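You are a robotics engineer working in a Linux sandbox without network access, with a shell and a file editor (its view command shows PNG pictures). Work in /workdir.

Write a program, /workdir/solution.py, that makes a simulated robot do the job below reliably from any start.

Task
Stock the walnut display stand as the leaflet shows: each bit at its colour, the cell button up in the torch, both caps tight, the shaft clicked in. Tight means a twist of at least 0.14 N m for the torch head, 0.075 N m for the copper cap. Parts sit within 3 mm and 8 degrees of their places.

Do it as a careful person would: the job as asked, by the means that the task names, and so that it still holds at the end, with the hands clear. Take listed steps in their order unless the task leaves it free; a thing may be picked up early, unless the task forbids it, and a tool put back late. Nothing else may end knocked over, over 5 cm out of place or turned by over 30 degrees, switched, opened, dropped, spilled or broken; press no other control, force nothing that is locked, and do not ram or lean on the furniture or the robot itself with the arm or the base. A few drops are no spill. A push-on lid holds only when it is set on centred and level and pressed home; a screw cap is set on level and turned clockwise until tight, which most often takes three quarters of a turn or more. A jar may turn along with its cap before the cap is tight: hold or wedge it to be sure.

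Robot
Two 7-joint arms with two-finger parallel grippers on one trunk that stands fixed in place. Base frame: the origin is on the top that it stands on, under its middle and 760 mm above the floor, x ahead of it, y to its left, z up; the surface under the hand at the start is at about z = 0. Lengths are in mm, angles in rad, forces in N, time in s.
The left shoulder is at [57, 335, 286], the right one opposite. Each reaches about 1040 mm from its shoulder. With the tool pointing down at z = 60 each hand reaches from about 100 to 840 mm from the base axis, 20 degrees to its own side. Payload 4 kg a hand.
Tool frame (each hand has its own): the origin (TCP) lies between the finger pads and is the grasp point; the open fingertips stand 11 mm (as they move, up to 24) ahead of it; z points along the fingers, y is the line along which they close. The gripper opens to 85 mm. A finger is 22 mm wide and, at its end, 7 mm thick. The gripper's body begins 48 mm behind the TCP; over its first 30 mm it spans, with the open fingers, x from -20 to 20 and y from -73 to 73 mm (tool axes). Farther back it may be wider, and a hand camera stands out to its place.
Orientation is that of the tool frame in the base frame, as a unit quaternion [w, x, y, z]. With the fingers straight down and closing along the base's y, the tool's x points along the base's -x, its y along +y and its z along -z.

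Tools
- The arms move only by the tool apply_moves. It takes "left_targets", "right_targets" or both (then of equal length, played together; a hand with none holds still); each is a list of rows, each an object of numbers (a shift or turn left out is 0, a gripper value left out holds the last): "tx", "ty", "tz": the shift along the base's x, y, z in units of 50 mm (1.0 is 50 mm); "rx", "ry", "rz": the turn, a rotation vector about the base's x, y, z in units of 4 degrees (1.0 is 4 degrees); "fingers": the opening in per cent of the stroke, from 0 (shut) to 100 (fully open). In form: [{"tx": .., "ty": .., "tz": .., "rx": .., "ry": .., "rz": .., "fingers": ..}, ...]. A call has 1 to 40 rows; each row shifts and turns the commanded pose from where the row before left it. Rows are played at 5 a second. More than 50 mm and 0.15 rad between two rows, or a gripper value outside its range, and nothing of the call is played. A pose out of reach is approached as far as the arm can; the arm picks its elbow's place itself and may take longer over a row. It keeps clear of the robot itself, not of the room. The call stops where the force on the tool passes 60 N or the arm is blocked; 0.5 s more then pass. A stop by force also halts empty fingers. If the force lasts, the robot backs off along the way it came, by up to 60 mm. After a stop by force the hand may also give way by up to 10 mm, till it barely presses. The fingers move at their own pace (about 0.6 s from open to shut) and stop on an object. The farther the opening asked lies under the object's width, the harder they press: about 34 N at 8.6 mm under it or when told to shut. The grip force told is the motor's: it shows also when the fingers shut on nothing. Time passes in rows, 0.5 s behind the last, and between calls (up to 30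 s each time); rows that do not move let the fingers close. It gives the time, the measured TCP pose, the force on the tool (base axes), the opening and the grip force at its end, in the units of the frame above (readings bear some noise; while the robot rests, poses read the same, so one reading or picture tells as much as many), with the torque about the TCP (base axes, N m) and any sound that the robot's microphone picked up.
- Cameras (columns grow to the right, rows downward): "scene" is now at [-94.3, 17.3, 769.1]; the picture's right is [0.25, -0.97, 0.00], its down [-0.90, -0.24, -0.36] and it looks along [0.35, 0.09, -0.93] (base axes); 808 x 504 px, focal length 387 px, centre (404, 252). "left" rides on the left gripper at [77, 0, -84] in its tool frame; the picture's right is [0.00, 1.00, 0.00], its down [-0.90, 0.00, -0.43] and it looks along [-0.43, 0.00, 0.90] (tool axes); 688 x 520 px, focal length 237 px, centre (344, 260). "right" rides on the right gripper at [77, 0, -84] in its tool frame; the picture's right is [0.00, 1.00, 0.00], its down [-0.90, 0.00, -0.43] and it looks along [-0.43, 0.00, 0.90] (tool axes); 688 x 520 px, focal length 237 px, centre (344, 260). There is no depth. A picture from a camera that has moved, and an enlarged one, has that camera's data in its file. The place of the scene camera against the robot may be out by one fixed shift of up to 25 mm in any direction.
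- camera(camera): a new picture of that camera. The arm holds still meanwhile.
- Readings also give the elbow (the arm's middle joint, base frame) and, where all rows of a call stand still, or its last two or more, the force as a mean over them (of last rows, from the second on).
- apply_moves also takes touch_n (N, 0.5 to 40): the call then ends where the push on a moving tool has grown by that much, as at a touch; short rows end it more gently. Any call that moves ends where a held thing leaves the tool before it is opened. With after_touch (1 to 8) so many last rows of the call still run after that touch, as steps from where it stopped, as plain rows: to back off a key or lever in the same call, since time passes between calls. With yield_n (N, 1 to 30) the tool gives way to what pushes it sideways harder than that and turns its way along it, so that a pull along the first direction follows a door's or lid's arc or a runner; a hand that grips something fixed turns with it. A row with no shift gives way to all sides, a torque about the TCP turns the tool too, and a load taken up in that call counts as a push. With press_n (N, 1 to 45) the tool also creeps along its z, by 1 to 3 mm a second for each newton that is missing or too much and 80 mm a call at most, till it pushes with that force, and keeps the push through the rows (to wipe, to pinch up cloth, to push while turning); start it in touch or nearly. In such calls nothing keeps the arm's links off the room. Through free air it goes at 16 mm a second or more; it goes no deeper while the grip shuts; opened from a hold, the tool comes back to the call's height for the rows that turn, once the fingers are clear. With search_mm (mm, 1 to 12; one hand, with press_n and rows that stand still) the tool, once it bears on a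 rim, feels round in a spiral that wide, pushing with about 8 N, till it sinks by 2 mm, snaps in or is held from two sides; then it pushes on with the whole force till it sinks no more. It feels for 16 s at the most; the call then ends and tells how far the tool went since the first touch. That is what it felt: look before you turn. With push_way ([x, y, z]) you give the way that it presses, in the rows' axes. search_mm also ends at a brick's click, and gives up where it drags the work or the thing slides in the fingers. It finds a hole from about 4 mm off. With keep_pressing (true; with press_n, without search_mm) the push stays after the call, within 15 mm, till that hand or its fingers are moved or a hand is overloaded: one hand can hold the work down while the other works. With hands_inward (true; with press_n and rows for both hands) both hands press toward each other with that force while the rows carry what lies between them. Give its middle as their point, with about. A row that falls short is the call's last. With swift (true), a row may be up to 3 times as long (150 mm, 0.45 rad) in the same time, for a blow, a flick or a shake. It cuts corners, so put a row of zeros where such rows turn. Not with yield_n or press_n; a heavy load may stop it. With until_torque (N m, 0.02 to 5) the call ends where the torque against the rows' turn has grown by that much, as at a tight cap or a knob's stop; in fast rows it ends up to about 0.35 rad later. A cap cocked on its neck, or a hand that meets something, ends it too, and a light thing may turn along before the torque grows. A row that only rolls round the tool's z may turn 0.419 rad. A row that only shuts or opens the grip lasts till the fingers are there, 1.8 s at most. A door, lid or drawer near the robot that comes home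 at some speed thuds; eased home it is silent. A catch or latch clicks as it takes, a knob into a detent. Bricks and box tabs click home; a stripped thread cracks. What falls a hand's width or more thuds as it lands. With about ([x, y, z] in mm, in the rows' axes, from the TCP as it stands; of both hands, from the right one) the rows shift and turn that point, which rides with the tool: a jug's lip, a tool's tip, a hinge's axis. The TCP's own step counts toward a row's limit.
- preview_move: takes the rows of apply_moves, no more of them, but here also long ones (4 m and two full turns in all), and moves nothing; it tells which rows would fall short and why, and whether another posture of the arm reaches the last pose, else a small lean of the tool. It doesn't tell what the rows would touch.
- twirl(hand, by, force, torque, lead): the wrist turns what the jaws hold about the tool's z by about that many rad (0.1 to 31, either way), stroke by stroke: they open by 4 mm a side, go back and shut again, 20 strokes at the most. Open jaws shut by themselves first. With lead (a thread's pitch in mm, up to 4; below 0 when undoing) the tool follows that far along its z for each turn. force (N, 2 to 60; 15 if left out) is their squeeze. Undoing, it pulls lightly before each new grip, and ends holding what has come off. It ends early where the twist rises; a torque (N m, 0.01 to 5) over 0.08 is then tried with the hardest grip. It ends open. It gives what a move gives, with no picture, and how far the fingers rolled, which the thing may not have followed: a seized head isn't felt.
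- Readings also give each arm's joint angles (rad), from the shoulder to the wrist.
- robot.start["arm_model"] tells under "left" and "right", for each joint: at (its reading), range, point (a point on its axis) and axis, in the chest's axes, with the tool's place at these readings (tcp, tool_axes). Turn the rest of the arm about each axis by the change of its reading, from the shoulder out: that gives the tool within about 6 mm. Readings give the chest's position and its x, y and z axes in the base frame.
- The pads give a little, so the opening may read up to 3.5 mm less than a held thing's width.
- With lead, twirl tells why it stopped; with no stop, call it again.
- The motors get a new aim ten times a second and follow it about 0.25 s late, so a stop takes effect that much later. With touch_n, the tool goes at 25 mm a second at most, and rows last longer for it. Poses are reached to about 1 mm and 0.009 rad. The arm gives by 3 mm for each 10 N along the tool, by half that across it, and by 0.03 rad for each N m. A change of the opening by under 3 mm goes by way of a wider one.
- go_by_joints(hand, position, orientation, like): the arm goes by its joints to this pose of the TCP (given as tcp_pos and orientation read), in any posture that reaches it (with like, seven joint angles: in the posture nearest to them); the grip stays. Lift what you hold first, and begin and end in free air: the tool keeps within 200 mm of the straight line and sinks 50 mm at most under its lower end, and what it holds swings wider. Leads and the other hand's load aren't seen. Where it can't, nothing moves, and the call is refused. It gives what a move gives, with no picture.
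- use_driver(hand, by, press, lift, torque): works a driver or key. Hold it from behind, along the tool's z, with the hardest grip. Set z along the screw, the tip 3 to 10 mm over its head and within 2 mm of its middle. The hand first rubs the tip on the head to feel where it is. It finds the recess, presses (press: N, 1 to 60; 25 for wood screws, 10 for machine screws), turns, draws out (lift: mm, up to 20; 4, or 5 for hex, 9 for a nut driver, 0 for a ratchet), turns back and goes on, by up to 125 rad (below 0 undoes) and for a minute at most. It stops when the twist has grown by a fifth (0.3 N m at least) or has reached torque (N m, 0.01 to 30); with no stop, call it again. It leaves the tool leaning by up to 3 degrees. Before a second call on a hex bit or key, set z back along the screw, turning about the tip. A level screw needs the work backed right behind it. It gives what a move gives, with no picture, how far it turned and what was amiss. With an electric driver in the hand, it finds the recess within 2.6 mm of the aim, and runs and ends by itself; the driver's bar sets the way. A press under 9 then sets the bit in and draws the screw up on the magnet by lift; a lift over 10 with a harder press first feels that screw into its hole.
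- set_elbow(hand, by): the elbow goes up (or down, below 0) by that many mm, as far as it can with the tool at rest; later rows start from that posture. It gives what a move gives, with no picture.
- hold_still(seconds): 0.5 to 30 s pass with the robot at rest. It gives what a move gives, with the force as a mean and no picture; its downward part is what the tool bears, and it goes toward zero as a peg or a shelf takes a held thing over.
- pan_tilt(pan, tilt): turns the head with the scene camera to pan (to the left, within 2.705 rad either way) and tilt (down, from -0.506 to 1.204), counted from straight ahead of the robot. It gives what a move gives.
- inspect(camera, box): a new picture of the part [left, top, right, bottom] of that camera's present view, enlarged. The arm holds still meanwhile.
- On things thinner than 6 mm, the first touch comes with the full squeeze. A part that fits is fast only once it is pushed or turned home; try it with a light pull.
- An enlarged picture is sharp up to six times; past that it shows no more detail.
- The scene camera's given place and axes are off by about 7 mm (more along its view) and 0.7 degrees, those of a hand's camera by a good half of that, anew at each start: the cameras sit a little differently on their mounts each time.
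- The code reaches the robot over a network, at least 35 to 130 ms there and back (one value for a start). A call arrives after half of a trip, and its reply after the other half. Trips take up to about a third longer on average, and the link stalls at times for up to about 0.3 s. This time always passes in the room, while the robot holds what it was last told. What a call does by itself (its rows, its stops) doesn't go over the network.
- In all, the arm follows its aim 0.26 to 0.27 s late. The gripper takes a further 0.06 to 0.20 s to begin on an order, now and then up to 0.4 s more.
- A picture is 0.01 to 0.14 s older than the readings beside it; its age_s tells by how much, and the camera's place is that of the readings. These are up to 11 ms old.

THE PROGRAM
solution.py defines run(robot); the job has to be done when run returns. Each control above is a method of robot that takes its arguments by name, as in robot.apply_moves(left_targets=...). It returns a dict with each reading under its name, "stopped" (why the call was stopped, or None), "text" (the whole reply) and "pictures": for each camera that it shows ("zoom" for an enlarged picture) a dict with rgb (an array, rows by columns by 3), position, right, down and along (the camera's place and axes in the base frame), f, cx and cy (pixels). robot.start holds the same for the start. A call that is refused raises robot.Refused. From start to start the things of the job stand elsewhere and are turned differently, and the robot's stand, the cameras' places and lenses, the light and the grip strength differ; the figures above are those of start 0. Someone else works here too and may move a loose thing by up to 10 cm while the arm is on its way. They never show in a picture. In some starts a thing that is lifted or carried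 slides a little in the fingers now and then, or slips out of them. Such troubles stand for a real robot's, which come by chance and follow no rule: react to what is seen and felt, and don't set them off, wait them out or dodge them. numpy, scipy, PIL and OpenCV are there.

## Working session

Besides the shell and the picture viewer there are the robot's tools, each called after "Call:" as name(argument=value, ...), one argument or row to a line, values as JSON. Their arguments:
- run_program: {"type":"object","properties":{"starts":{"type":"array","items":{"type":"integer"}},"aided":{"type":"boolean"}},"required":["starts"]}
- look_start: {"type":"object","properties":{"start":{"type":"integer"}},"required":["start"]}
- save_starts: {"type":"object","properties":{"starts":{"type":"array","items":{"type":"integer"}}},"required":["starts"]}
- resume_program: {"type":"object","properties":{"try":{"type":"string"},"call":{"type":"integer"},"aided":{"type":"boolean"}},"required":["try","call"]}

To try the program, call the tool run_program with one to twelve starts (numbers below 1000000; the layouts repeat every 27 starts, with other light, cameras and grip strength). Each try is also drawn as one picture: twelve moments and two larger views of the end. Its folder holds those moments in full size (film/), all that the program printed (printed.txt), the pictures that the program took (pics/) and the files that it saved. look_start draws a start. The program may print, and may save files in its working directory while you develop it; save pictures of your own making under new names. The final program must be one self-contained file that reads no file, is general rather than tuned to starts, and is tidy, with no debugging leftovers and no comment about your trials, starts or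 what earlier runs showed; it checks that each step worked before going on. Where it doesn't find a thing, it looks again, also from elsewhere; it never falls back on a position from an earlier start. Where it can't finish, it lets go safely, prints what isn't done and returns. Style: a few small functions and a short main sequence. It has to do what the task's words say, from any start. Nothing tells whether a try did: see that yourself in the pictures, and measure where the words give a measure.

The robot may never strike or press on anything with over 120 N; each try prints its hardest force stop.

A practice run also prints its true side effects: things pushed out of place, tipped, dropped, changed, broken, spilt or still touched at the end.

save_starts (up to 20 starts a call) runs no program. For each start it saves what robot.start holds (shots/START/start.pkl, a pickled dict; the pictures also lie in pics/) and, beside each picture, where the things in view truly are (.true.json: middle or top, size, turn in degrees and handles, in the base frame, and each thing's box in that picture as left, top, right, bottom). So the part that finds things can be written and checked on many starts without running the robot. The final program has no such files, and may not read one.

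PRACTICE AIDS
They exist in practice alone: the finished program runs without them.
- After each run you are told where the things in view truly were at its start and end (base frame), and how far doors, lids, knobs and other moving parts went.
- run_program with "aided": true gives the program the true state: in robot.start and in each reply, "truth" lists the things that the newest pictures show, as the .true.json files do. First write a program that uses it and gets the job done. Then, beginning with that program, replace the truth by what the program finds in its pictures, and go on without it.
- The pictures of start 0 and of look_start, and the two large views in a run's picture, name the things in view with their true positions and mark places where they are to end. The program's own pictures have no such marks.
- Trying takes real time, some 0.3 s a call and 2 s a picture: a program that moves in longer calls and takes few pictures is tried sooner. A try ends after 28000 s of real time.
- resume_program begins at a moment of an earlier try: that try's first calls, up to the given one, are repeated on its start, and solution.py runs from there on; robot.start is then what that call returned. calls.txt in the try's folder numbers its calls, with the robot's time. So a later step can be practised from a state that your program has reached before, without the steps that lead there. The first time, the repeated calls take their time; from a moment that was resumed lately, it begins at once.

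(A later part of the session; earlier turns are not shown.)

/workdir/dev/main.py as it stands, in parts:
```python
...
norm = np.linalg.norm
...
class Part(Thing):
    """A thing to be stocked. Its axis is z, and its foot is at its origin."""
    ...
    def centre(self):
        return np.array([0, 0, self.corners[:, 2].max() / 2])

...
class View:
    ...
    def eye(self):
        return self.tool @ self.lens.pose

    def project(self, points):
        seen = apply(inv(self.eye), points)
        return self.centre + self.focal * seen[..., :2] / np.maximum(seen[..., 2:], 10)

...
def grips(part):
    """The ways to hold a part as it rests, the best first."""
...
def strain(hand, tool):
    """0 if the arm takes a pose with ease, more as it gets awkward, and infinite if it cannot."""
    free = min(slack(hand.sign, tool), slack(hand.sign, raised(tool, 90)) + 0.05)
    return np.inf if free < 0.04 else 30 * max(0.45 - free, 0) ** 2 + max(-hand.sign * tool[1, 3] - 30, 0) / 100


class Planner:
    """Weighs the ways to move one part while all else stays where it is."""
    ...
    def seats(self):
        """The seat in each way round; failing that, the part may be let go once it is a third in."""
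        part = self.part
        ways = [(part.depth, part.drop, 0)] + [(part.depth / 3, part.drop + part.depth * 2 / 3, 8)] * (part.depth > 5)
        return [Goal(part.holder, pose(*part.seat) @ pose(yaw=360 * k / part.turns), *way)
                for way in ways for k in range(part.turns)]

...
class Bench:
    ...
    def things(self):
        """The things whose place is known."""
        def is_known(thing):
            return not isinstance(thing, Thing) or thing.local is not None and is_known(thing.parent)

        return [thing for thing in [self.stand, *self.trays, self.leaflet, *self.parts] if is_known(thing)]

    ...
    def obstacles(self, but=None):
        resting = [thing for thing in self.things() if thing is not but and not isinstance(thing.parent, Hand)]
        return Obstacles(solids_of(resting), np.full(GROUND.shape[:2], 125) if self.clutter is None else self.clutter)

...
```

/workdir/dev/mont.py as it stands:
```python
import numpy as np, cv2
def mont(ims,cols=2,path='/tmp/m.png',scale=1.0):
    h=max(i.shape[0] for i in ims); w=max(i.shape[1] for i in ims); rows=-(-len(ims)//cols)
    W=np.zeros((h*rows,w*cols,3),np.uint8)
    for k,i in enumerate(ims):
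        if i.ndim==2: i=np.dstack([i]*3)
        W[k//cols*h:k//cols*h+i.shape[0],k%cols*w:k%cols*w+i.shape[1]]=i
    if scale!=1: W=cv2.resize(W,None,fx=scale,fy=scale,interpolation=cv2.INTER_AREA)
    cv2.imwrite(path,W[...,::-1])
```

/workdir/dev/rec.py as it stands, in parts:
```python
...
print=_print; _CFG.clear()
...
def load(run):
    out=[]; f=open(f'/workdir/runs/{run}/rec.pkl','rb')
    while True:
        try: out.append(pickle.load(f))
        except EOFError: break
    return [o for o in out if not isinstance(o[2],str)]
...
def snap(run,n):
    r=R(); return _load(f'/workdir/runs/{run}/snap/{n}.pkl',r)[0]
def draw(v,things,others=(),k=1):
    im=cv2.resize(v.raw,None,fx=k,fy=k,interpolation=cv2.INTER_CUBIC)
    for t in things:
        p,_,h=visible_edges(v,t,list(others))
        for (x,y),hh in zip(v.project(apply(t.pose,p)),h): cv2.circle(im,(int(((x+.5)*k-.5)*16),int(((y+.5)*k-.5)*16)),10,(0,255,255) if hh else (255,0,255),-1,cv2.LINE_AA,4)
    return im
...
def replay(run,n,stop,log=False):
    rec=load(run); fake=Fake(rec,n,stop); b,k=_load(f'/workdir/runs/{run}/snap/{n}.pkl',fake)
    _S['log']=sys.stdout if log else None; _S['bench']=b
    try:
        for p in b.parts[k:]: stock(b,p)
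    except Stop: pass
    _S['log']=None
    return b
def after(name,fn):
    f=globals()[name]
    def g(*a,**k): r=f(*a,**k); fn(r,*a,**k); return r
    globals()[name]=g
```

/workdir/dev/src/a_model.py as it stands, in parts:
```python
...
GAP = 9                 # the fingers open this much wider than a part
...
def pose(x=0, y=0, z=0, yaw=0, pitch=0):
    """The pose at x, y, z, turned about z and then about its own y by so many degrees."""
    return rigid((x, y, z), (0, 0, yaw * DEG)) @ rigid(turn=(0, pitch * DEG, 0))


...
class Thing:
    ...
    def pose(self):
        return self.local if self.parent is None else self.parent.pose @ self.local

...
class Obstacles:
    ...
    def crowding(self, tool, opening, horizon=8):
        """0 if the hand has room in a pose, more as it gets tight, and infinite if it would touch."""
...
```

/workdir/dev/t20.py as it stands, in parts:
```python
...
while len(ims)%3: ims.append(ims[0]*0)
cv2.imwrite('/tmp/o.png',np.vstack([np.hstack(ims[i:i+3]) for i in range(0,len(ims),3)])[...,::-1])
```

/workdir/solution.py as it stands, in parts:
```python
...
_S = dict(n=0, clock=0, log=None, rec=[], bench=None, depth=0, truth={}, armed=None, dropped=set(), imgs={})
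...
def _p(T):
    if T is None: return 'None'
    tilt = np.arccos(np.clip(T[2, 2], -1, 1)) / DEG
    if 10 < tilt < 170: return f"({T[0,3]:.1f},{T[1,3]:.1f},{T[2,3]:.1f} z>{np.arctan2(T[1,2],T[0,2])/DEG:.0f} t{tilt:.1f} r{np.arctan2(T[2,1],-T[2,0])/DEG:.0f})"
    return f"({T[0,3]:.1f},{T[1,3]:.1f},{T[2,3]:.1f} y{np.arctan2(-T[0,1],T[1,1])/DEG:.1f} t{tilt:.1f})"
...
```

View /workdir/runs/020_start65/film.png

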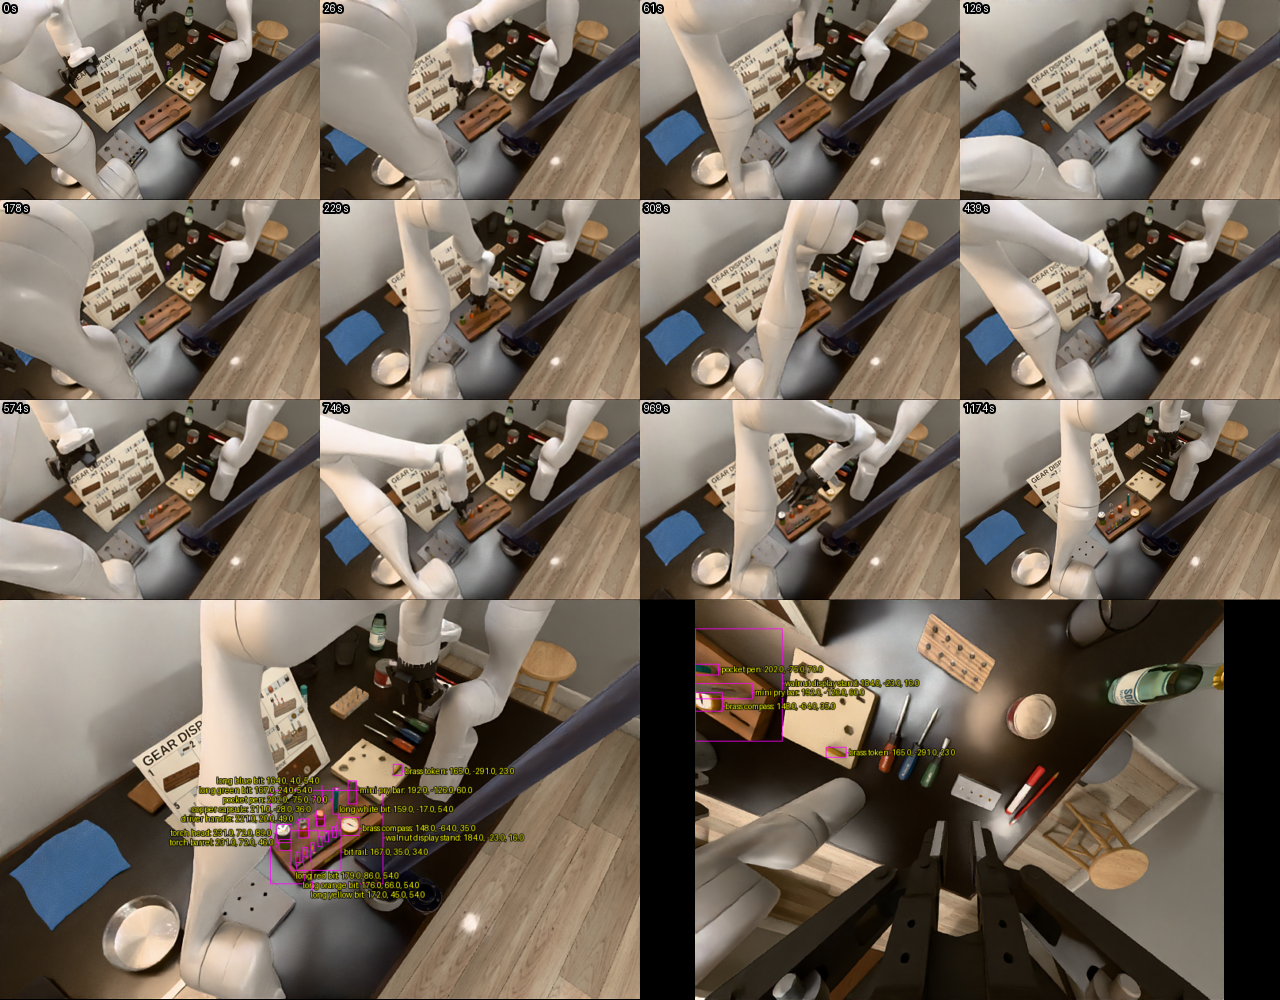

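```bash
cd /workdir/dev; sed -n '/^def make_boards/,/^# ----/p' src/a_model.py | head -130; cat > t21.py <<'E'
exec(open('rec.py').read())
r,n,k=sys.argv[1].split(':'); b=snap(r.replace('s','_start'),int(n)); p=b.parts[int(k)]; pl=Planner(b,p)
for g in grips(p):
  for h in b.hands:
    t=p.pose@g.tool; s=strain(h,t)
    if s<np.inf:
      print(h.side,_p(t),f'grip {g.cost:.1f} strain {s:.1f} crowd {pl.obstacles.crowding(t,g.span+GAP):.1f}',[f'{strain(h,q.pose@g.tool):.1f}/{pl.obstacles.crowding(q.pose@g.tool,g.span+GAP):.1f}' for q in pl.seats()[:6]])
E
ls ../runs/020_start65/snap | grep pkl | sort -n | tail -2; python3 t21.py 020s65:576:17
```

```text
def make_boards():
    stand = board("stand", 260, 116, 32, [
        (hexagon(25.6), -102, 28), (hexagon(22.6), -50, 28), (hexagon(18.6), 0, 28),
        (ring(6.15), 48, 28), (oblong(17.6, 7.5), 100, 28), (oblong(131.8, 21.8), -54, -27),
        (ring(23), 48, -27), (oblong(34.4, 5.7), 103, -27)])
    beige = board("beige tray", 144, 168, 19, [
        (hexagon(25.4), -50, 56), (ring(9.8), -10, 58), (ring(6.2), 22, 42),
        (oblong(17.4, 7.4), 50, 62), (hexagon(18.3), 46, -4)])
    grey = board("grey tray", 144, 168, 19, [
        (hexagon(22.4), -32, 60), (ring(4.5), 30, 60),
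        *[(ring(4.5), x, y) for x, y in BIT_NESTS]])
    return stand, beige, grey


def make_parts(stand, beige, grey):
    """The parts, in the leaflet's order."""
    barrel = Part("torch barrel", [prism(hexagon(24), 0, 63), prism(ring(11.4), 63, 71)],
                  holes=[level(ring(10), 71)],
                  tray=beige, nest=(-50, 56, 5), holder=stand, seat=(-102, 28, 10), depth=22,
                  faces=6, turns=6, holds=(33, 42), colour=(82, 26, 0.28))
    handle = Part("driver handle", [prism(hexagon(21), 0, 56), prism(ring(9.5), 56, 62, ring(7)),
                                    prism(ring(7), 62, 77)],
                  holes=[level(ring(3.9), 77)],
                  tray=grey, nest=(-32, 60, 5), holder=stand, seat=(-50, 28, 10), depth=22,
                  faces=6, turns=6, holds=(29, 25, 36), colour=(25, 15, 0.42))
    capsule = Part("copper capsule", [prism(hexagon(17), 0, 44), prism(ring(6.3), 44, 51)],
                   holes=[level(ring(4.8), 51)],
                   tray=beige, nest=(46, -4, 5), holder=stand, seat=(0, 28, 10), depth=22,
                   faces=6, turns=6, holds=(25, 29), colour=(20, 15, 0.4))
    cell = Part("cell", [prism(ring(9), 0, 49), prism(ring(9), 49, 57), prism(ring(9), 57, 63.5)],
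                [level(ring(5.5), 63.6)],
                tray=beige, nest=(-10, 58, 5), holder=barrel, seat=(0, 0, 5.5), depth=32, drop=33.5,
                holds=(34,), colour=(272, 30, 0.2))
    cap = Part("copper cap", [prism(ring(10), 0, 14), prism(ring(10), 14, 18, ring(7.2))],
               holes=[level(ring(6.8), 0)[::-1]],
               tray=beige, nest=(2, -4, 19), holder=capsule, seat=(0, 0, 48.3), depth=2.7,
               holds=(3,), colour=(18, 15, 0.35), torque=0.12)
    head = Part("torch head", [prism(ring(15), 0, 25), prism(ring(15), 25, 30)],
                [level(ring(12), 30), level(ring(2.8), 29)], [level(ring(12), 0)[::-1]],
                tray=beige, nest=(-46, 0, 19), holder=barrel, seat=(0, 0, 68.4), depth=2.6,
                holds=(7, 13), torque=0.21)
    shaft = Part("extension shaft", [prism(ring(6), 36, 62), prism(hexagon(6.35), 0.6, 36)],
                 tray=grey, nest=(30, 60, 5), holder=handle, seat=(0, 0, 63.5), depth=13.5,
                 turns=6, holds=(38, 44), clicks=True)
    pen = Part("pen", [prism(ring(5.5), 2, 111), prism(ring(3), 111, 119)],
               tray=beige, nest=(22, 42, 5), holder=stand, seat=(48, 28, 10), depth=22,
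               holds=(66, 80), colour=(182, 25, 0.25))
    bar = Part("pry bar", [prism(oblong(16, 6), 2, 80), prism(oblong(16, 6), 80, 100, oblong(16, 1))],
               tray=beige, nest=(50, 62, 5), holder=stand, seat=(100, 28, 10), depth=22,
               faces=2, turns=1, holds=(46, 60))
    rail = Part("bit rail", [prism(oblong(130, 20), 0, 16)],
                [level(ring(3), 16, x, -6) for x, _ in RAIL_HOLES],
                [level(ring(4.2), 16, x, y) for x, y in RAIL_HOLES],
                tray=grey, nest=(0, -63, 19), holder=stand, seat=(-54, -27, 26), depth=6,
                faces=2, turns=1, holds=(10,), offsets=(0, -21, 30, 40, 48))
    bit = [prism(hexagon(6.35), 20.5, 35), prism(hexagon(6.35), 0.7, 20.5), prism(ring(3), 35, 50, ring(2))]
    bits = [Part(f"{name} bit", bit, tray=grey, nest=(*nest, 5), holder=rail, seat=(*hole, 3), depth=13,
                 faces=6, holds=(19, 25))
            for name, nest, hole in zip(("red", "orange", "yellow", "green", "blue", "white"),
                                        BIT_NESTS, RAIL_HOLES)]
    compass = Part("compass", [prism(ring(22), 0.7, 17)], [level(ring(18.3), 17)],
                   tray=beige, nest=(-34, -56, 19), holder=stand, seat=(48, -27, 26), depth=6,
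                   turns=1, holds=(10,))
    token = Part("token", [prism(ring(17.5), 0, 4)],
                 tray=beige, nest=(37, -60, 23, 90, 90), holder=stand, seat=(103, -29, 40, 90, 90), depth=10,
                 holds=(6, 9), colour=(42, 15, 0.42))
    return [barrel, handle, capsule, cell, cap, head, shaft, pen, bar, rail, *bits, compass, token]


# ---------------------------------------------------------------- the robot's body
554.pkl
576.pkl
left (165.2,-291.6,53.5 y89.9 t180.0) grip 0.2 strain 2.6 crowd 4.6 ['0.9/1.0', '1.0/0.8', '1.3/inf', 'inf/inf', 'inf/inf', 'inf/inf']
left (165.2,-291.6,56.5 y89.9 t180.0) grip 0.9 strain 2.6 crowd 4.3 ['0.9/0.5', '1.0/0.2', '1.4/inf', 'inf/inf', 'inf/inf', 'inf/inf']
left (165.2,-286.3,55.5 z>-90 t165.0 r0) grip 1.2 strain 7.2 crowd 0.0 ['inf/0.8', 'inf/0.7', 'inf/0.2', 'inf/inf', 'inf/inf', 'inf/inf']
left (165.2,-286.3,55.5 z>-90 t165.0 r-180) grip 1.2 strain 2.6 crowd 0.0 ['3.1/0.8', '0.9/0.7', '1.0/0.2', '1.4/inf', 'inf/inf', 'inf/inf']
left (165.2,-286.0,58.5 z>-90 t165.0 r0) grip 1.9 strain 7.3 crowd 0.0 ['inf/0.2', 'inf/0.1', 'inf/0.0', 'inf/inf', 'inf/inf', 'inf/inf']
left (165.2,-286.0,58.5 z>-90 t165.0 r-180) grip 1.9 strain 2.6 crowd 0.0 ['3.0/0.2', '0.9/0.1', '1.0/0.0', '1.5/inf', 'inf/inf', 'inf/inf']
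left (165.2,-281.9,55.8 z>-90 t152.0 r0) grip 2.8 strain 7.0 crowd 0.0 ['inf/inf', 'inf/0.7', 'inf/0.5', 'inf/0.0', 'inf/inf', 'inf/inf']
left (165.2,-281.9,55.8 z>-90 t152.0 r-180) grip 2.8 strain 7.0 crowd 0.0 ['inf/inf', '2.2/0.7', '1.0/0.5', '1.0/0.0', '1.9/inf', 'inf/inf']
left (165.2,-281.4,58.8 z>-90 t152.0 r0) grip 3.5 strain 6.9 crowd 0.0 ['inf/inf', 'inf/0.1', 'inf/0.0', 'inf/0.0', 'inf/inf', 'inf/inf']
left (165.2,-281.4,58.8 z>-90 t152.0 r-180) grip 3.5 strain 6.9 crowd 0.0 ['inf/inf', '2.1/0.1', '1.0/0.0', '1.1/0.0', '2.0/inf', 'inf/inf']
right (165.2,-277.8,54.6 z>-90 t138.0 r0) grip 4.9 strain 3.0 crowd 1.7 ['0.0/inf', '0.0/1.8', '1.9/0.9', 'inf/0.7', 'inf/0.0', 'inf/inf']
right (165.2,-277.8,54.6 z>-90 t138.0 r-180) grip 4.9 strain 3.0 crowd 0.0 ['2.0/inf', '1.5/1.8', '1.9/0.9', 'inf/0.7', 'inf/0.0', 'inf/inf']
right (165.2,-277.1,57.6 z>-90 t138.0 r0) grip 5.6 strain 2.9 crowd 1.8 ['0.0/inf', '0.0/0.5', '1.9/0.3', 'inf/0.2', 'inf/0.0', 'inf/inf']
right (165.2,-277.1,57.6 z>-90 t138.0 r-180) grip 5.6 strain 2.9 crowd 0.0 ['2.0/inf', '1.5/0.5', '1.9/0.3', 'inf/0.2', 'inf/0.0', 'inf/inf']
right (165.2,-308.7,51.8 z>90 t124.0 r180) grip 7.4 strain 4.6 crowd inf ['inf/inf', 'inf/inf', 'inf/inf', 'inf/inf', 'inf/inf', 'inf/inf']
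right (165.2,-274.5,51.8 z>-90 t124.0 r-180) grip 7.4 strain 1.7 crowd inf ['2.5/inf', '1.9/inf', '1.4/0.6', '2.4/1.0', 'inf/0.9', 'inf/0.3']
right (165.2,-309.6,54.8 z>90 t124.0 r180) grip 8.1 strain 4.6 crowd inf ['inf/inf', 'inf/inf', 'inf/inf', 'inf/inf', 'inf/inf', 'inf/inf']
right (165.2,-273.7,54.8 z>-90 t124.0 r-180) grip 8.1 strain 1.8 crowd inf ['2.6/inf', '1.9/inf', '1.4/0.3', '2.4/0.9', 'inf/0.4', 'inf/0.1']
```

```bash
cd /workdir/dev; cat > /tmp/a.py <<'E'
exec(open('rec.py').read())
rec=load('020_start65')
for n in (560,576,580,583,586):
    r=rec[n][2]
    if 'right_elbow' in r: print(n,r['right_elbow'],r['right_tcp_pos'],r['right_joint angles'],'L',r['left_elbow'],r['left_tcp_pos'],r['left_joint angles'])
print(rec[577][2]['text']); print(rec[580][2]['text'][-900:])
import json,glob
for s in range(27):
    try: t=json.load(open(glob.glob(f'/workdir/shots/{s}/pics/*scene*.true.json')[0]))
    except Exception as e: print(s,e); continue
T=pickle.load(open('truth.pkl','rb')); print(type(T), list(T)[:3])
for s in range(27):
    d=T[s]; print(s,[(k.split()[-1],[round(x) for x in v['centre'][:2]],round(v['yaw'])) for k,v in d.items() if k.endswith(('stand','token','rail'))])
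E
python3 /tmp/a.py
```

```text
Traceback (most recent call last):
  File "/tmp/a.py", line 1, in <module>
    exec(open('rec.py').read())
    ~~~~^^^^^^^^^^^^^^^^^^^^^^^
  File "<string>", line 4, in <module>
ModuleNotFoundError: No module named 'mont'
```

```bash
cd /workdir/dev; cp /tmp/a.py a.py; python3 a.py
```

```text
560 [51.8, -329.7, 703.9] [290.4, -520.3, 328.1] [-0.49, -0.024, 0.202, 1.815, 0.002, 1.351, 1.218] L [26.2, 344.8, 704.7] [289.9, 520.7, 400.0] [0.243, -0.094, 0.853, 1.62, 0.07, 1.581, 1.134]
580 [51.8, -329.7, 703.9] [290.5, -520.2, 328.0] [-0.49, -0.024, 0.202, 1.815, 0.002, 1.351, 1.218] L [-5.9, 73.1, 612.7] [160.4, -217.9, 184.6] [-1.381, -0.67, -2.393, 1.485, -0.599, 1.033, 1.475]
583 [51.8, -329.7, 703.9] [290.5, -520.2, 328.0] [-0.49, -0.024, 0.202, 1.815, 0.002, 1.351, 1.218] L [180.0, 103.9, 618.9] [165.1, -285.9, 266.7] [1.108, 0.66, -0.525, 1.171, 0.325, 1.124, -0.028]
586 [51.8, -329.7, 703.9] [290.5, -520.2, 328.0] [-0.49, -0.024, 0.202, 1.815, 0.002, 1.351, 1.218] L [180.0, 103.9, 618.9] [165.0, -285.8, 266.8] [1.108, 0.66, -0.525, 1.171, 0.325, 1.124, -0.028]
left hand would fall short: row 4, 5, 6 (row 4: the arm would meet the other arm; short by 16.0 mm and 0.175 rad; another posture of the arm reaches the last pose)
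_tcp_pos: [160.4, -217.9, 184.6]
left_orientation: [-0.034, -0.382, 0.92, -0.083]
left_ft_force: [-0.2, -0.2, 0.2]
left_moment: [0.0, 0.03, -0.03]
left_opening: 33.3
left_gripper_force: 0.0
left_joint angles: [-1.381, -0.67, -2.393, 1.485, -0.599, 1.033, 1.475]
left_elbow: [-5.9, 73.1, 612.7]
left hand out of reach, approached as far as the arm can: row 13 (row 13: the arm would meet the other arm; short by 7.0 mm and 0.07 rad)
right_tcp_pos: [290.5, -520.2, 328.0]
right_orientation: [-0.001, 0.965, 0.261, 0.001]
right_ft_force: [0.1, -0.4, 0.2]
right_moment: [-0.03, -0.01, -0.03]
right_opening: 15.9
right_gripper_force: 0.2
right_joint angles: [-0.49, -0.024, 0.202, 1.815, 0.002, 1.351, 1.218]
right_elbow: [51.8, -329.7, 703.9]
left joints allow a turn about the tool's z of: [1.92, -1.396]
chest position: [-0.2, 0.0, 285.9]
chest axes: [[1.0, 0.0, 0.0], [0.0, 1.0, 0.0], [0.0, 0.0, 1.0]]
<class 'dict'> [0, 1, 2]
0 [('stand', [248, 17], -93), ('rail', [198, 244], -80), ('token', [215, -242], -90)]
1 [('stand', [259, -15], -87), ('rail', [192, 235], -89), ('token', [215, -292], -90)]
2 [('stand', [211, 44], -51), ('rail', [210, 275], -90), ('token', [215, -242], -90)]
3 [('stand', [186, -81], -95), ('rail', [197, 145], -82), ('token', [215, -342], -90)]
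4 [('stand', [249, -80], -86), ('rail', [186, 164], -84), ('token', [215, -342], -90)]
5 [('stand', [195, -11], 118), ('rail', [203, 226], -87), ('token', [214, -292], -89)]
6 [('stand', [260, 78], -99), ('rail', [188, 307], -89), ('token', [215, -191], -90)]
7 [('stand', [258, 1], -88), ('rail', [185, 232], -92), ('token', [215, -292], -90)]
8 [('stand', [250, 46], -95), ('rail', [195, 273], -88)]
9 [('stand', [244, -6], -63), ('rail', [210, 225], -90), ('token', [215, -292], -90)]
10 [('stand', [237, 39], -82), ('rail', [210, 275], -90), ('token', [215, -242], -90)]
11 [('stand', [184, -23], -101), ('rail', [142, 224], -87), ('token', [165, -292], -90)]
12 [('stand', [190, 35], -98), ('rail', [146, 282], -87), ('token', [165, -242], -90)]
13 [('stand', [269, -28], -95), ('rail', [187, 227], -87), ('token', [215, -290], -90)]
14 [('stand', [254, -28], -86), ('rail', [187, 217], -90), ('token', [215, -292], -90)]
15 [('stand', [270, -14], -85), ('rail', [188, 240], -96), ('token', [215, -292], -90)]
16 [('stand', [231, 23], -92), ('rail', [160, 261], -90), ('token', [165, -242], -90)]
17 [('stand', [227, 69], -85), ('rail', [165, 334], -91), ('token', [165, -192], -90)]
18 [('stand', [262, -12], -109), ('rail', [210, 225], -90), ('token', [215, -292], -90)]
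19 [('stand', [213, -57], -82), ('rail', [150, 170], -90), ('token', [159, -343], -89)]
20 [('stand', [194, 151], -92), ('rail', [160, 375], -90), ('token', [165, -142], -90)]
21 [('stand', [183, 34], -69), ('rail', [150, 283], -91), ('token', [165, -242], -90)]
22 [('stand', [196, -147], 151), ('rail', [207, 137], -97), ('token', [215, -392], -90)]
23 [('stand', [190, -13], 68), ('rail', [210, 225], -90), ('token', [215, -292], -90)]
24 [('stand', [158, 90], 73), ('rail', [160, 325], -90), ('token', [165, -192], -90)]
25 [('stand', [237, 134], -107), ('rail', [193, 387], -90), ('token', [215, -142], -90)]
26 [('stand', [202, 36], -64), ('rail', [190, 274], -84), ('token', [217, -244], -88)]
```

```bash
cd /workdir/dev; tail -qn1 ../runs/020_*/log.txt; F='take_aim\|^<\|^During\|^Runt'; W=200 ./lg 020_start63 69 118 | grep -v "$F" | grep -v '\] [lr] [0-9]* \[.*o 85' | head -40;  W=200 ./lg 020_start63 151 236 | grep 'TOUCH\|plan_move\|insert' | awk '{$1=$1};1' | cut -c1-170| head -30
```

```text
[638 1284.6] real 2826 cpu 328
[429  865.1] real 1785 cpu 111
[504  939.0] real 1986 cpu 122
[631 1173.5] real 2475 cpu 198
[ 69 158.1] refit torch barrel 0.59 (221.8,98.0,10.0 y-62.4 t0.0)
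[ 69 158.1] ===== driver handle
[ 70 164.9] r 26 [289.6,-520.8,329.3] F [-0.4,0.2,-0.7] o 34.0 j7 1.2 
[ 72 164.9] plan_move driver handle left cost 4.1 pick(398.3,244.3,53.1 y103.4 t180.0) put(245.6,51.9,63.1 y117.2 t180.0) span 21.0 to stand drop 0
[ 73 168.2] l 9 [400.7,244.9,121.1] F [0.0,-0.4,0.1] o 50.3 j7 0.6 
[ 75 168.2] support ['driver handle'] 0.40
[ 75 168.2] refit driver handle 0.61 (397.8,245.1,0.0 y-76.9 t0.0)
[ 76 170.8] l 1 [398.2,245.2,110.1] F [-0.1,-0.4,-0.5] o 30.4 j7 0.5 
[ 77 173.7] l 12 {'touch_n': 4} [396.8,244.6,55.5] F [1.2,-0.2,-0.3] o 30.4 j7 0.4 
[ 78 175.0] l 1 [396.8,244.6,55.4] F [-1.1,0.1,-0.1] o 34.6 j7 0.4 
[ 79 176.6] l 5 [395.2,244.6,122.8] F [-0.3,0.4,0.3] o 34.6 j7 0.6 
[ 79 176.6] PRINT driver handle: the driver handle was missed by the fingers
[ 79 176.6] --- survey driver handle
[ 89 196.5] l go_by 0 [209.5,329.5,390.0] F [0.3,-0.5,0.0] o 85.5 j7 2.8 
[ 91 196.5] slide stand 0.42 (244.1,-6.1,0.0 y-62.8 t0.0)
[ 91 196.5] slide beige tray 0.36 (273.7,-255.2,0.0 y-90.1 t0.0)
[ 91 196.5] slide grey tray 0.38 (273.4,225.1,0.0 y-90.0 t0.0)
[ 91 196.5] slide leaflet 0.51 (381.0,-0.4,0.0 y-90.0 t0.0)
[ 91 196.5] leads_for driver handle [[399,244,38]]
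[100 221.2] examine driver handle 0.52 sup 0.56 views 4 (398.4,244.3,1.1 y-17.0 t0.2)
[100 221.2] settle driver handle None (398.3,244.1,0.0 y-17.0 t0.0)
[103 231.0] plan_move driver handle left cost 3.4 pick(398.3,244.1,53.1 y-77.0 t180.0) put(246.1,51.2,63.1 y117.2 t180.0) span 21.0 to stand drop 0
[104 239.9] l 37 [398.0,242.4,126.7] F [0.9,0.3,0.0] o 50.6 j7 -2.3 
[106 239.9] support ['driver handle'] 0.23
[106 239.9] refit driver handle 0.63 (397.5,243.8,0.0 y-17.8 t0.0)
[107 242.0] l 2 [397.8,242.5,109.6] F [0.0,0.0,-0.6] o 30.3 j7 -2.3 
[108 245.0] l 12 {'touch_n': 4} [398.6,242.8,53.8] F [0.2,1.3,0.0] o 30.3 j7 -2.4 
[109 246.2] l 1 [399.0,242.7,53.9] F [-0.9,-0.4,0.3] o 20.6 j7 -2.4 
[110 247.4] l 3 [398.7,242.8,73.4] F [0.5,-0.3,-0.4] o 20.6 j7 -2.3 
[111 253.3] l 26 [246.2,50.4,106.7] F [-0.5,0.0,-1.3] o 20.6 j7 -0.6 
[112 253.3] slide stand 0.66 (243.8,-5.6,0.0 y-62.9 t0.0)
[112 253.3] fit_load driver handle 0.45 moved [ 0.65 -0.15 0.1 ] [0.02 0.34 0. ]
[113 254.9] l 3 [246.7,52.0,88.8] F [1.0,0.9,-1.3] o 20.6 j7 -0.6 
[114 258.4] l 15 {'touch_n': 5} [245.8,52.4,66.7] F [-1.2,-0.2,-0.2] o 20.6 j7 -0.7 @ 15: TOUCH
[115 259.6] l 3 {'touch_n': 10} [245.8,52.6,66.7] F [-1.6,0.6,0.0] o 20.6 j7 -0.7 @ 3: TOUCH
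[115 259.6] insert driver handle True off [ 0.53 -0.03 2.99] depth 22
[116 260.6] l 1 [247.0,52.6,67.0] F [0.5,0.1,0.2] o 30.9 j7 -0.7 
[117 262.2] l 5 [247.2,50.8,137.0] F [-0.7,0.7,-0.5] o 30.9 j7 -0.5 
[118 262.2] refit driver handle 0.58 (246.5,51.5,10.0 y177.1 t0.0)
[118 262.2] ===== copper capsule
[153 312.1] plan_move copper cap right cost 5.3 pick(271.6,-247.2,48.5 z>-105 t152.0 r0) put(271.9,15.2,87.8 z>-107 t152.0 r0) span 20.0 to copper capsule drop 0
[166 331.6] r 6 {'touch_n': 5} [271.5,17.3,89.8] F [-0.4,-0.4,0.6] o 20.1 j7 -0.0 @ 6: TOUCH
[169 334.6] r 6 {'touch_n': 5} [271.2,16.1,89.9] F [0.0,0.4,1.3] o 20.1 j7 -0.0 @ 6: TOUCH
[172 337.5] r 7 {'touch_n': 5} [272.1,17.0,89.9] F [0.6,-0.7,0.1] o 20.1 j7 -0.0 @ 7: TOUCH
[175 340.5] r 7 {'touch_n': 5} [271.3,16.6,90.0] F [-0.7,0.0,0.6] o 20.1 j7 -0.0 @ 7: TOUCH
[178 343.4] r 6 {'touch_n': 5} [271.5,17.0,89.8] F [-0.3,0.1,0.2] o 20.1 j7 -0.0 @ 6: TOUCH
[181 346.0] r 6 {'touch_n': 5} [273.9,17.6,89.8] F [0.0,-0.2,0.0] o 20.1 j7 -0.0 @ 6: TOUCH
[184 349.2] r 7 {'touch_n': 5} [271.9,18.5,90.0] F [0.1,1.5,0.4] o 20.1 j7 -0.0 @ 7: TOUCH
[187 352.3] r 7 {'touch_n': 5} [271.4,18.1,90.1] F [0.1,0.6,0.7] o 20.1 j7 -0.0 @ 7: TOUCH
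[190 355.2] r 6 {'touch_n': 5} [269.9,16.5,89.9] F [0.2,-0.5,1.0] o 20.1 j7 -0.0 @ 6: TOUCH
[193 358.1] r 6 {'touch_n': 5} [274.0,15.6,89.9] F [0.5,-0.9,0.9] o 20.1 j7 -0.0 @ 6: TOUCH
[195 359.7] r 3 {'touch_n': 10} [273.7,15.7,89.9] F [-0.2,1.0,0.2] o 20.1 j7 -0.0 @ 3: TOUCH
[195 359.7] insert copper cap False off [ 1.78 -0.5 2.67] depth 2.7
[200 365.4] r 7 {'touch_n': 5} [272.0,17.1,89.9] F [-0.8,0.3,1.6] o 20.1 j7 -0.0 @ 7: TOUCH
[203 368.2] r 6 {'touch_n': 5} [271.9,17.4,89.9] F [0.3,-0.9,0.7] o 20.1 j7 -0.0 @ 6: TOUCH
[206 371.2] r 6 {'touch_n': 5} [271.6,18.5,89.7] F [0.0,-0.6,-0.4] o 20.1 j7 -0.0 @ 6: TOUCH
[209 374.3] r 7 {'touch_n': 5} [271.6,18.0,90.0] F [-0.6,-0.1,1.1] o 20.1 j7 -0.0 @ 7: TOUCH
[212 377.3] r 6 {'touch_n': 5} [272.5,17.8,89.9] F [-0.7,0.8,0.7] o 20.1 j7 -0.0 @ 6: TOUCH
[215 380.2] r 6 {'touch_n': 5} [274.2,16.6,89.9] F [0.2,0.3,0.8] o 20.1 j7 -0.0 @ 6: TOUCH
[218 383.1] r 6 {'touch_n': 5} [272.4,19.9,89.9] F [-0.4,0.1,0.1] o 20.1 j7 -0.0 @ 6: TOUCH
[221 386.1] r 6 {'touch_n': 5} [272.1,17.8,89.9] F [0.1,-0.4,0.1] o 20.1 j7 -0.0 @ 6: TOUCH
[224 389.3] r 7 {'touch_n': 5} [271.2,17.3,89.7] F [0.1,0.5,0.8] o 20.1 j7 -0.0 @ 7: TOUCH
[227 392.1] r 6 {'touch_n': 5} [273.1,15.9,90.0] F [-1.1,-0.3,0.6] o 20.1 j7 -0.0 @ 6: TOUCH
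[229 393.8] r 3 {'touch_n': 10} [272.2,17.2,89.8] F [-0.4,-0.2,0.7] o 20.1 j7 -0.0 @ 3: TOUCH
[229 393.8] insert copper cap False off [ 0.14 -0.55 2.6 ] depth 2.7
[233 400.9] r 10 {'touch_n': 5} [270.8,-245.3,48.0] F [0.0,0.3,0.6] o 20.1 j7 0.1 @ 10: TOUCH
[233 400.9] insert copper cap True off [-0.96 0.38 0.03] depth 0.0
```

```bash
cd /workdir/dev; F='take_aim\|^<\|^During\|^Runt'; W=330 ./lg 020_start65 176 362 | grep 'TOUCH\|plan_move\|insert\|twirl\|PRINT\|settle\|examine' | sed "s/{'touch_n': //; s/ o [0-9.]* j7 [-0-9.]*//" | cut -c1-250
```

```text
[178 419.8] plan_move torch head left cost 3.9 pick(223.1,-208.7,49.6 y-0.1 t180.0) put(231.5,72.0,109.0 y3.8 t180.0) span 30.0 to torch barrel drop 0
[189 436.5] l 7 5} [230.3,72.7,111.7] F [-0.2,0.7,0.4] @ 6: TOUCH
[192 439.3] l 6 5} [229.1,72.1,111.5] F [-0.5,0.3,0.4] @ 6: TOUCH
[195 442.3] l 7 5} [228.7,72.3,111.6] F [-1.0,0.6,1.4] @ 7: TOUCH
[198 445.0] l 6 5} [227.8,72.6,111.6] F [-0.2,0.6,-0.7] @ 5: TOUCH
[201 448.0] l 7 5} [228.5,72.3,111.7] F [-0.6,-0.7,1.4] @ 7: TOUCH
[204 450.8] l 6 5} [229.1,72.2,111.8] F [0.2,0.1,-0.5] @ 6: TOUCH
[207 453.7] l 6 5} [228.7,74.4,111.8] F [0.7,-1.1,0.7] @ 6: TOUCH
[210 456.6] l 6 5} [227.8,73.3,111.8] F [1.4,0.0,1.0] @ 6: TOUCH
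[213 459.4] l 6 5} [227.0,72.2,111.5] F [-0.1,-0.5,0.6] @ 6: TOUCH
[216 462.5] l 7 5} [228.2,70.5,111.5] F [0.3,0.4,1.7] @ 7: TOUCH
[218 464.1] l 2 10} [228.4,70.5,111.6] F [0.1,0.0,1.6] @ 2: TOUCH
[218 464.1] insert torch head False off [-1.96 -1.98 2.35] depth 2.6
[223 469.7] l 6 5} [227.3,73.1,111.7] F [-0.1,0.6,1.1] @ 6: TOUCH
[226 472.5] l 6 5} [227.1,72.6,111.9] F [-0.7,-0.4,0.6] @ 6: TOUCH
[229 475.3] l 6 5} [227.8,72.8,111.7] F [0.1,0.9,0.3] @ 6: TOUCH
[229 475.3] insert torch head True off [0.67 0.18 1.24] depth 2.6
[236 488.5] l twirl 0 {'by': 24,'torque': 0.21} [228.1,73.0,109.0] F [-0.4,0.0,-0.7] fingers rolled: 0.0 | strokes: 0 | stopped: the jaws are shut,and hold nothing
[238 491.3] PRINT torch head: the torch head is not tight
[260 539.3] examine torch head 0.47 sup 0.51 views 3 (191.4,112.9,48.0 z>-105 t93.5 r-87)
[260 539.3] settle torch head None (191.4,113.0,47.0 z>-105 t90.0 r-87)
[263 573.8] plan_move torch head left cost 19.7 pick(191.3,97.4,63.6 z>165 t165.0 r-0) put(272.8,-108.4,31.6 z>57 t165.0 r-0) span 30.0 to None drop 0
[273 592.1] l 10 5} [272.2,-109.3,31.0] F [-0.7,0.5,-0.4] @ 10: TOUCH
[273 592.1] insert torch head True off [-0.94 -0.68 0.01] depth 0
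[278 595.1] plan_move torch head left cost 10.3 pick(267.5,-101.2,31.7 z>-33 t155.0 r-180) put(218.6,59.1,101.0 z>51 t115.0 r0) span 30.0 to torch barrel drop 0
[289 615.0] l 6 5} [220.0,59.9,104.4] F [0.2,0.7,0.8] @ 6: TOUCH
[292 617.6] l 6 5} [218.9,59.7,104.3] F [-0.4,0.5,1.1] @ 5: TOUCH
[295 620.3] l 7 5} [220.0,59.8,105.0] F [0.1,0.1,1.4] @ 6: TOUCH
[298 623.0] l 7 5} [219.2,60.9,104.6] F [-0.1,-0.8,0.0] @ 6: TOUCH
[301 625.7] l 6 5} [219.6,60.2,104.6] F [-0.3,-0.2,0.9] @ 6: TOUCH
[304 628.5] l 7 5} [220.9,60.7,104.6] F [0.4,-0.3,1.0] @ 6: TOUCH
[307 631.0] l 6 5} [220.1,62.1,105.1] F [-0.1,0.3,1.4] @ 5: TOUCH
[310 633.7] l 6 5} [219.3,61.5,104.9] F [-0.1,-0.8,1.0] @ 6: TOUCH
[313 636.4] l 6 5} [219.0,59.6,105.1] F [-0.1,-0.3,1.0] @ 6: TOUCH
[316 639.0] l 6 5} [220.7,59.4,105.1] F [0.6,-0.1,0.6] @ 5: TOUCH
[318 640.6] l 3 10} [219.9,59.1,104.9] F [-0.2,-0.1,1.4] @ 3: TOUCH
[318 640.6] insert torch head False off [ 0.92 -0.52 3.36] depth 2.6
[323 645.6] l 6 5} [220.8,61.0,104.6] F [-0.2,0.0,0.5] @ 6: TOUCH
[326 648.2] l 6 5} [220.0,61.4,105.1] F [-0.8,-0.2,0.3] @ 6: TOUCH
[329 650.9] l 7 5} [219.7,60.8,105.0] F [0.3,-0.1,1.6] @ 6: TOUCH
[332 653.5] l 6 5} [220.1,60.9,105.2] F [-0.3,0.3,0.2] @ 5: TOUCH
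[335 656.4] l 6 5} [220.7,61.2,104.9] F [-0.8,-0.8,1.1] @ 6: TOUCH
[338 659.0] l 6 5} [221.6,60.7,104.8] F [-0.1,0.9,1.1] @ 6: TOUCH
[341 661.7] l 7 5} [221.5,62.8,105.1] F [0.4,0.6,0.7] @ 6: TOUCH
[344 664.3] l 6 5} [219.6,62.9,105.7] F [-0.1,0.9,-0.3] @ 6: TOUCH
[347 666.9] l 6 5} [219.0,60.8,105.2] F [0.2,-0.4,1.0] @ 5: TOUCH
[350 669.8] l 6 5} [221.3,60.0,103.0] F [-0.2,-0.2,0.7] @ 6: TOUCH
[350 669.8] insert torch head True off [ 1.35 -0.99 1.12] depth 2.6
[357 746.0] l twirl 0 {'by': 24,'torque': 0.21} [230.6,71.8,107.1] F [-0.2,-0.2,0.2] fingers rolled: 17.802 | strokes: 6
[358 769.9] l twirl 0 {'by': 24,'torque': 0.21} [230.6,72.7,106.5] F [0.1,0.1,-0.3] fingers rolled: 0.716 | strokes: 2 | stopped: the twist at the wrist rose to the torque asked for
```

```bash
cd /workdir/dev; cat > t22.py <<'E'
# overlays at take_aim: t22.py run snap stop n...
exec(open('rec.py').read())
run,s,stop=sys.argv[1],int(sys.argv[2]),int(sys.argv[3]); want=[int(a) for a in sys.argv[4:]]; ims=[]; last={}
after('fit_load',lambda r,v,*a: last.update(v=v))
def show(r,b,h,g,*a):
    v=last['v']; p=h.load
    print(_S['n'],'in hand',p.local[:3,3],'base',g.parent and _p(g.parent.pose),'off',(p.pose-g.pose)[:3,3])
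    if _S['n'] in want:
        c=Part('x',[p.corners]); c.local=p.pose@pose(z=-p.centre[2]-2)
        x,y=v.project(c.middle); s=v.focal/norm(v.eye[:3,3]-c.middle); S=500; k=S/(s*62)
        M=np.float32([[1,0,S/2-x*k],[0,1,S/2-y*k]])
        im=cv2.warpAffine(draw(v,[p,g.parent],b.things(),k=k),M,(S,S)); ims.append(np.clip(255*(im/255)**.7,0,255).astype(np.uint8))
after('take_aim',show)
replay(run,s,stop); mont(ims,3,'/tmp/o.png')
E
python3 t22.py 020_start63 151 186 164 167 170; cp /tmp/o.png /tmp/o1.png; python3 t22.py 020_start65 176 212 187 190 205; python3 -c "
import cv2,numpy as np; cv2.imwrite('/tmp/o.png',np.vstack([cv2.imread('/tmp/o1.png'),cv2.imread('/tmp/o.png')]))"; W=200 ./lg 020_start65 176 212 | grep 'fit_\|refit'
```

```text
164 in hand [ 4.4   0.15 30.38] base (268.8,6.4,10.0 y176.8 t0.0) off [ 1.18 -1.56 22.48]
167 in hand [ 4.    0.24 30.46] base (268.6,6.4,10.0 y177.3 t0.0) off [-0.09  0.69  2.58]
170 in hand [ 3.77  0.28 30.61] base (269.0,6.2,10.0 y177.4 t0.0) off [-0.66 -0.23  2.56]
173 in hand [ 3.66  0.27 30.67] base (268.7,6.2,10.0 y177.1 t0.0) off [0.43 0.28 2.74]
176 in hand [ 3.6   0.28 30.74] base (268.9,6.3,10.0 y177.3 t0.0) off [-0.35 -0.5   2.44]
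179 in hand [ 3.6   0.28 30.72] base (268.7,6.5,10.0 y177.2 t0.0) off [-0.01  0.41  2.72]
182 in hand [ 3.58  0.26 30.65] base (268.8,6.3,10.0 y177.3 t0.0) off [1.98 0.48 2.72]
185 in hand [ 3.6   0.25 30.68] base (268.8,6.5,10.0 y177.2 t0.0) off [0.05 1.47 2.65]
187 in hand [-0.17 -0.01 30.85] base (230.5,72.4,10.0 y77.4 t0.0) off [ 0.88 -0.42 23.2 ]
190 in hand [-0.23 -0.01 31.03] base (229.5,72.2,10.0 y75.4 t0.0) off [0.98 0.57 2.29]
193 in hand [-0.33  0.01 31.22] base (228.8,72.3,10.0 y73.2 t0.0) off [ 0.7  -0.04  2.11]
196 in hand [-0.39  0.03 31.35] base (228.7,72.3,10.0 y72.2 t0.0) off [ 0.35 -0.12  1.96]
199 in hand [-0.44  0.04 31.44] base (228.6,72.5,10.0 y71.3 t0.0) off [-0.41  0.05  1.85]
202 in hand [-0.47  0.06 31.51] base (228.4,72.4,10.0 y70.6 t0.0) off [ 0.55 -0.1   1.87]
205 in hand [-0.49  0.04 31.55] base (228.7,72.5,10.0 y69.9 t0.0) off [ 1.55 -0.41  1.74]
208 in hand [-0.52  0.05 31.59] base (229.1,72.4,10.0 y70.7 t0.0) off [0.09 2.02 1.83]
211 in hand [-0.55  0.06 31.66] base (229.0,72.6,10.0 y70.7 t0.0) off [-0.52  0.99  1.73]
[176 419.8] refit copper cap 0.55 (211.4,-27.8,54.8 y-101.1 t0.0)
[187 433.1] refit torch barrel 0.46 (230.5,72.4,10.0 y77.4 t0.0)
[187 433.1] fit_load torch head 0.39 moved [-0.2 -0.01 0.25] [-0.06 -0.02 0. ]
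[190 436.5] refit torch barrel 0.60 (229.5,72.2,10.0 y75.4 t0.0)
[190 436.5] fit_load torch head 0.38 moved [-0.06 0.01 0.18] [-0.06 0.09 -0. ]
[193 439.3] refit torch barrel 0.59 (228.8,72.3,10.0 y73.2 t0.0)
[193 439.3] fit_load torch head 0.37 moved [-0.1 0.02 0.19] [-0.05 0.04 0. ]
[196 442.3] refit torch barrel 0.55 (228.7,72.3,10.0 y72.2 t0.0)
[196 442.3] fit_load torch head 0.41 moved [-0.05 0.02 0.14] [-0.02 0.04 0. ]
[199 445.0] refit torch barrel 0.55 (228.6,72.5,10.0 y71.3 t0.0)
[199 445.0] fit_load torch head 0.41 moved [-0.05 0.01 0.09] [-0.01 0.03 0. ]
[202 448.0] refit torch barrel 0.50 (228.4,72.4,10.0 y70.6 t0.0)
[202 448.0] fit_load torch head 0.41 moved [-0.04 0.02 0.07] [-0.03 -0. 0. ]
[205 450.8] refit torch barrel 0.55 (228.7,72.5,10.0 y69.9 t0.0)
[205 450.8] fit_load torch head 0.42 moved [-0.02 -0.02 0.04] [-0. 0.01 0. ]
[208 453.7] refit torch barrel 0.51 (229.1,72.4,10.0 y70.7 t0.0)
[208 453.7] fit_load torch head 0.40 moved [-0.03 0. 0.04] [ 0.01 -0.01 0. ]
[211 456.6] refit torch barrel 0.51 (229.0,72.6,10.0 y70.7 t0.0)
[211 456.6] fit_load torch head 0.41 moved [-0.03 0.01 0.07] [0.01 0.01 0. ]
```

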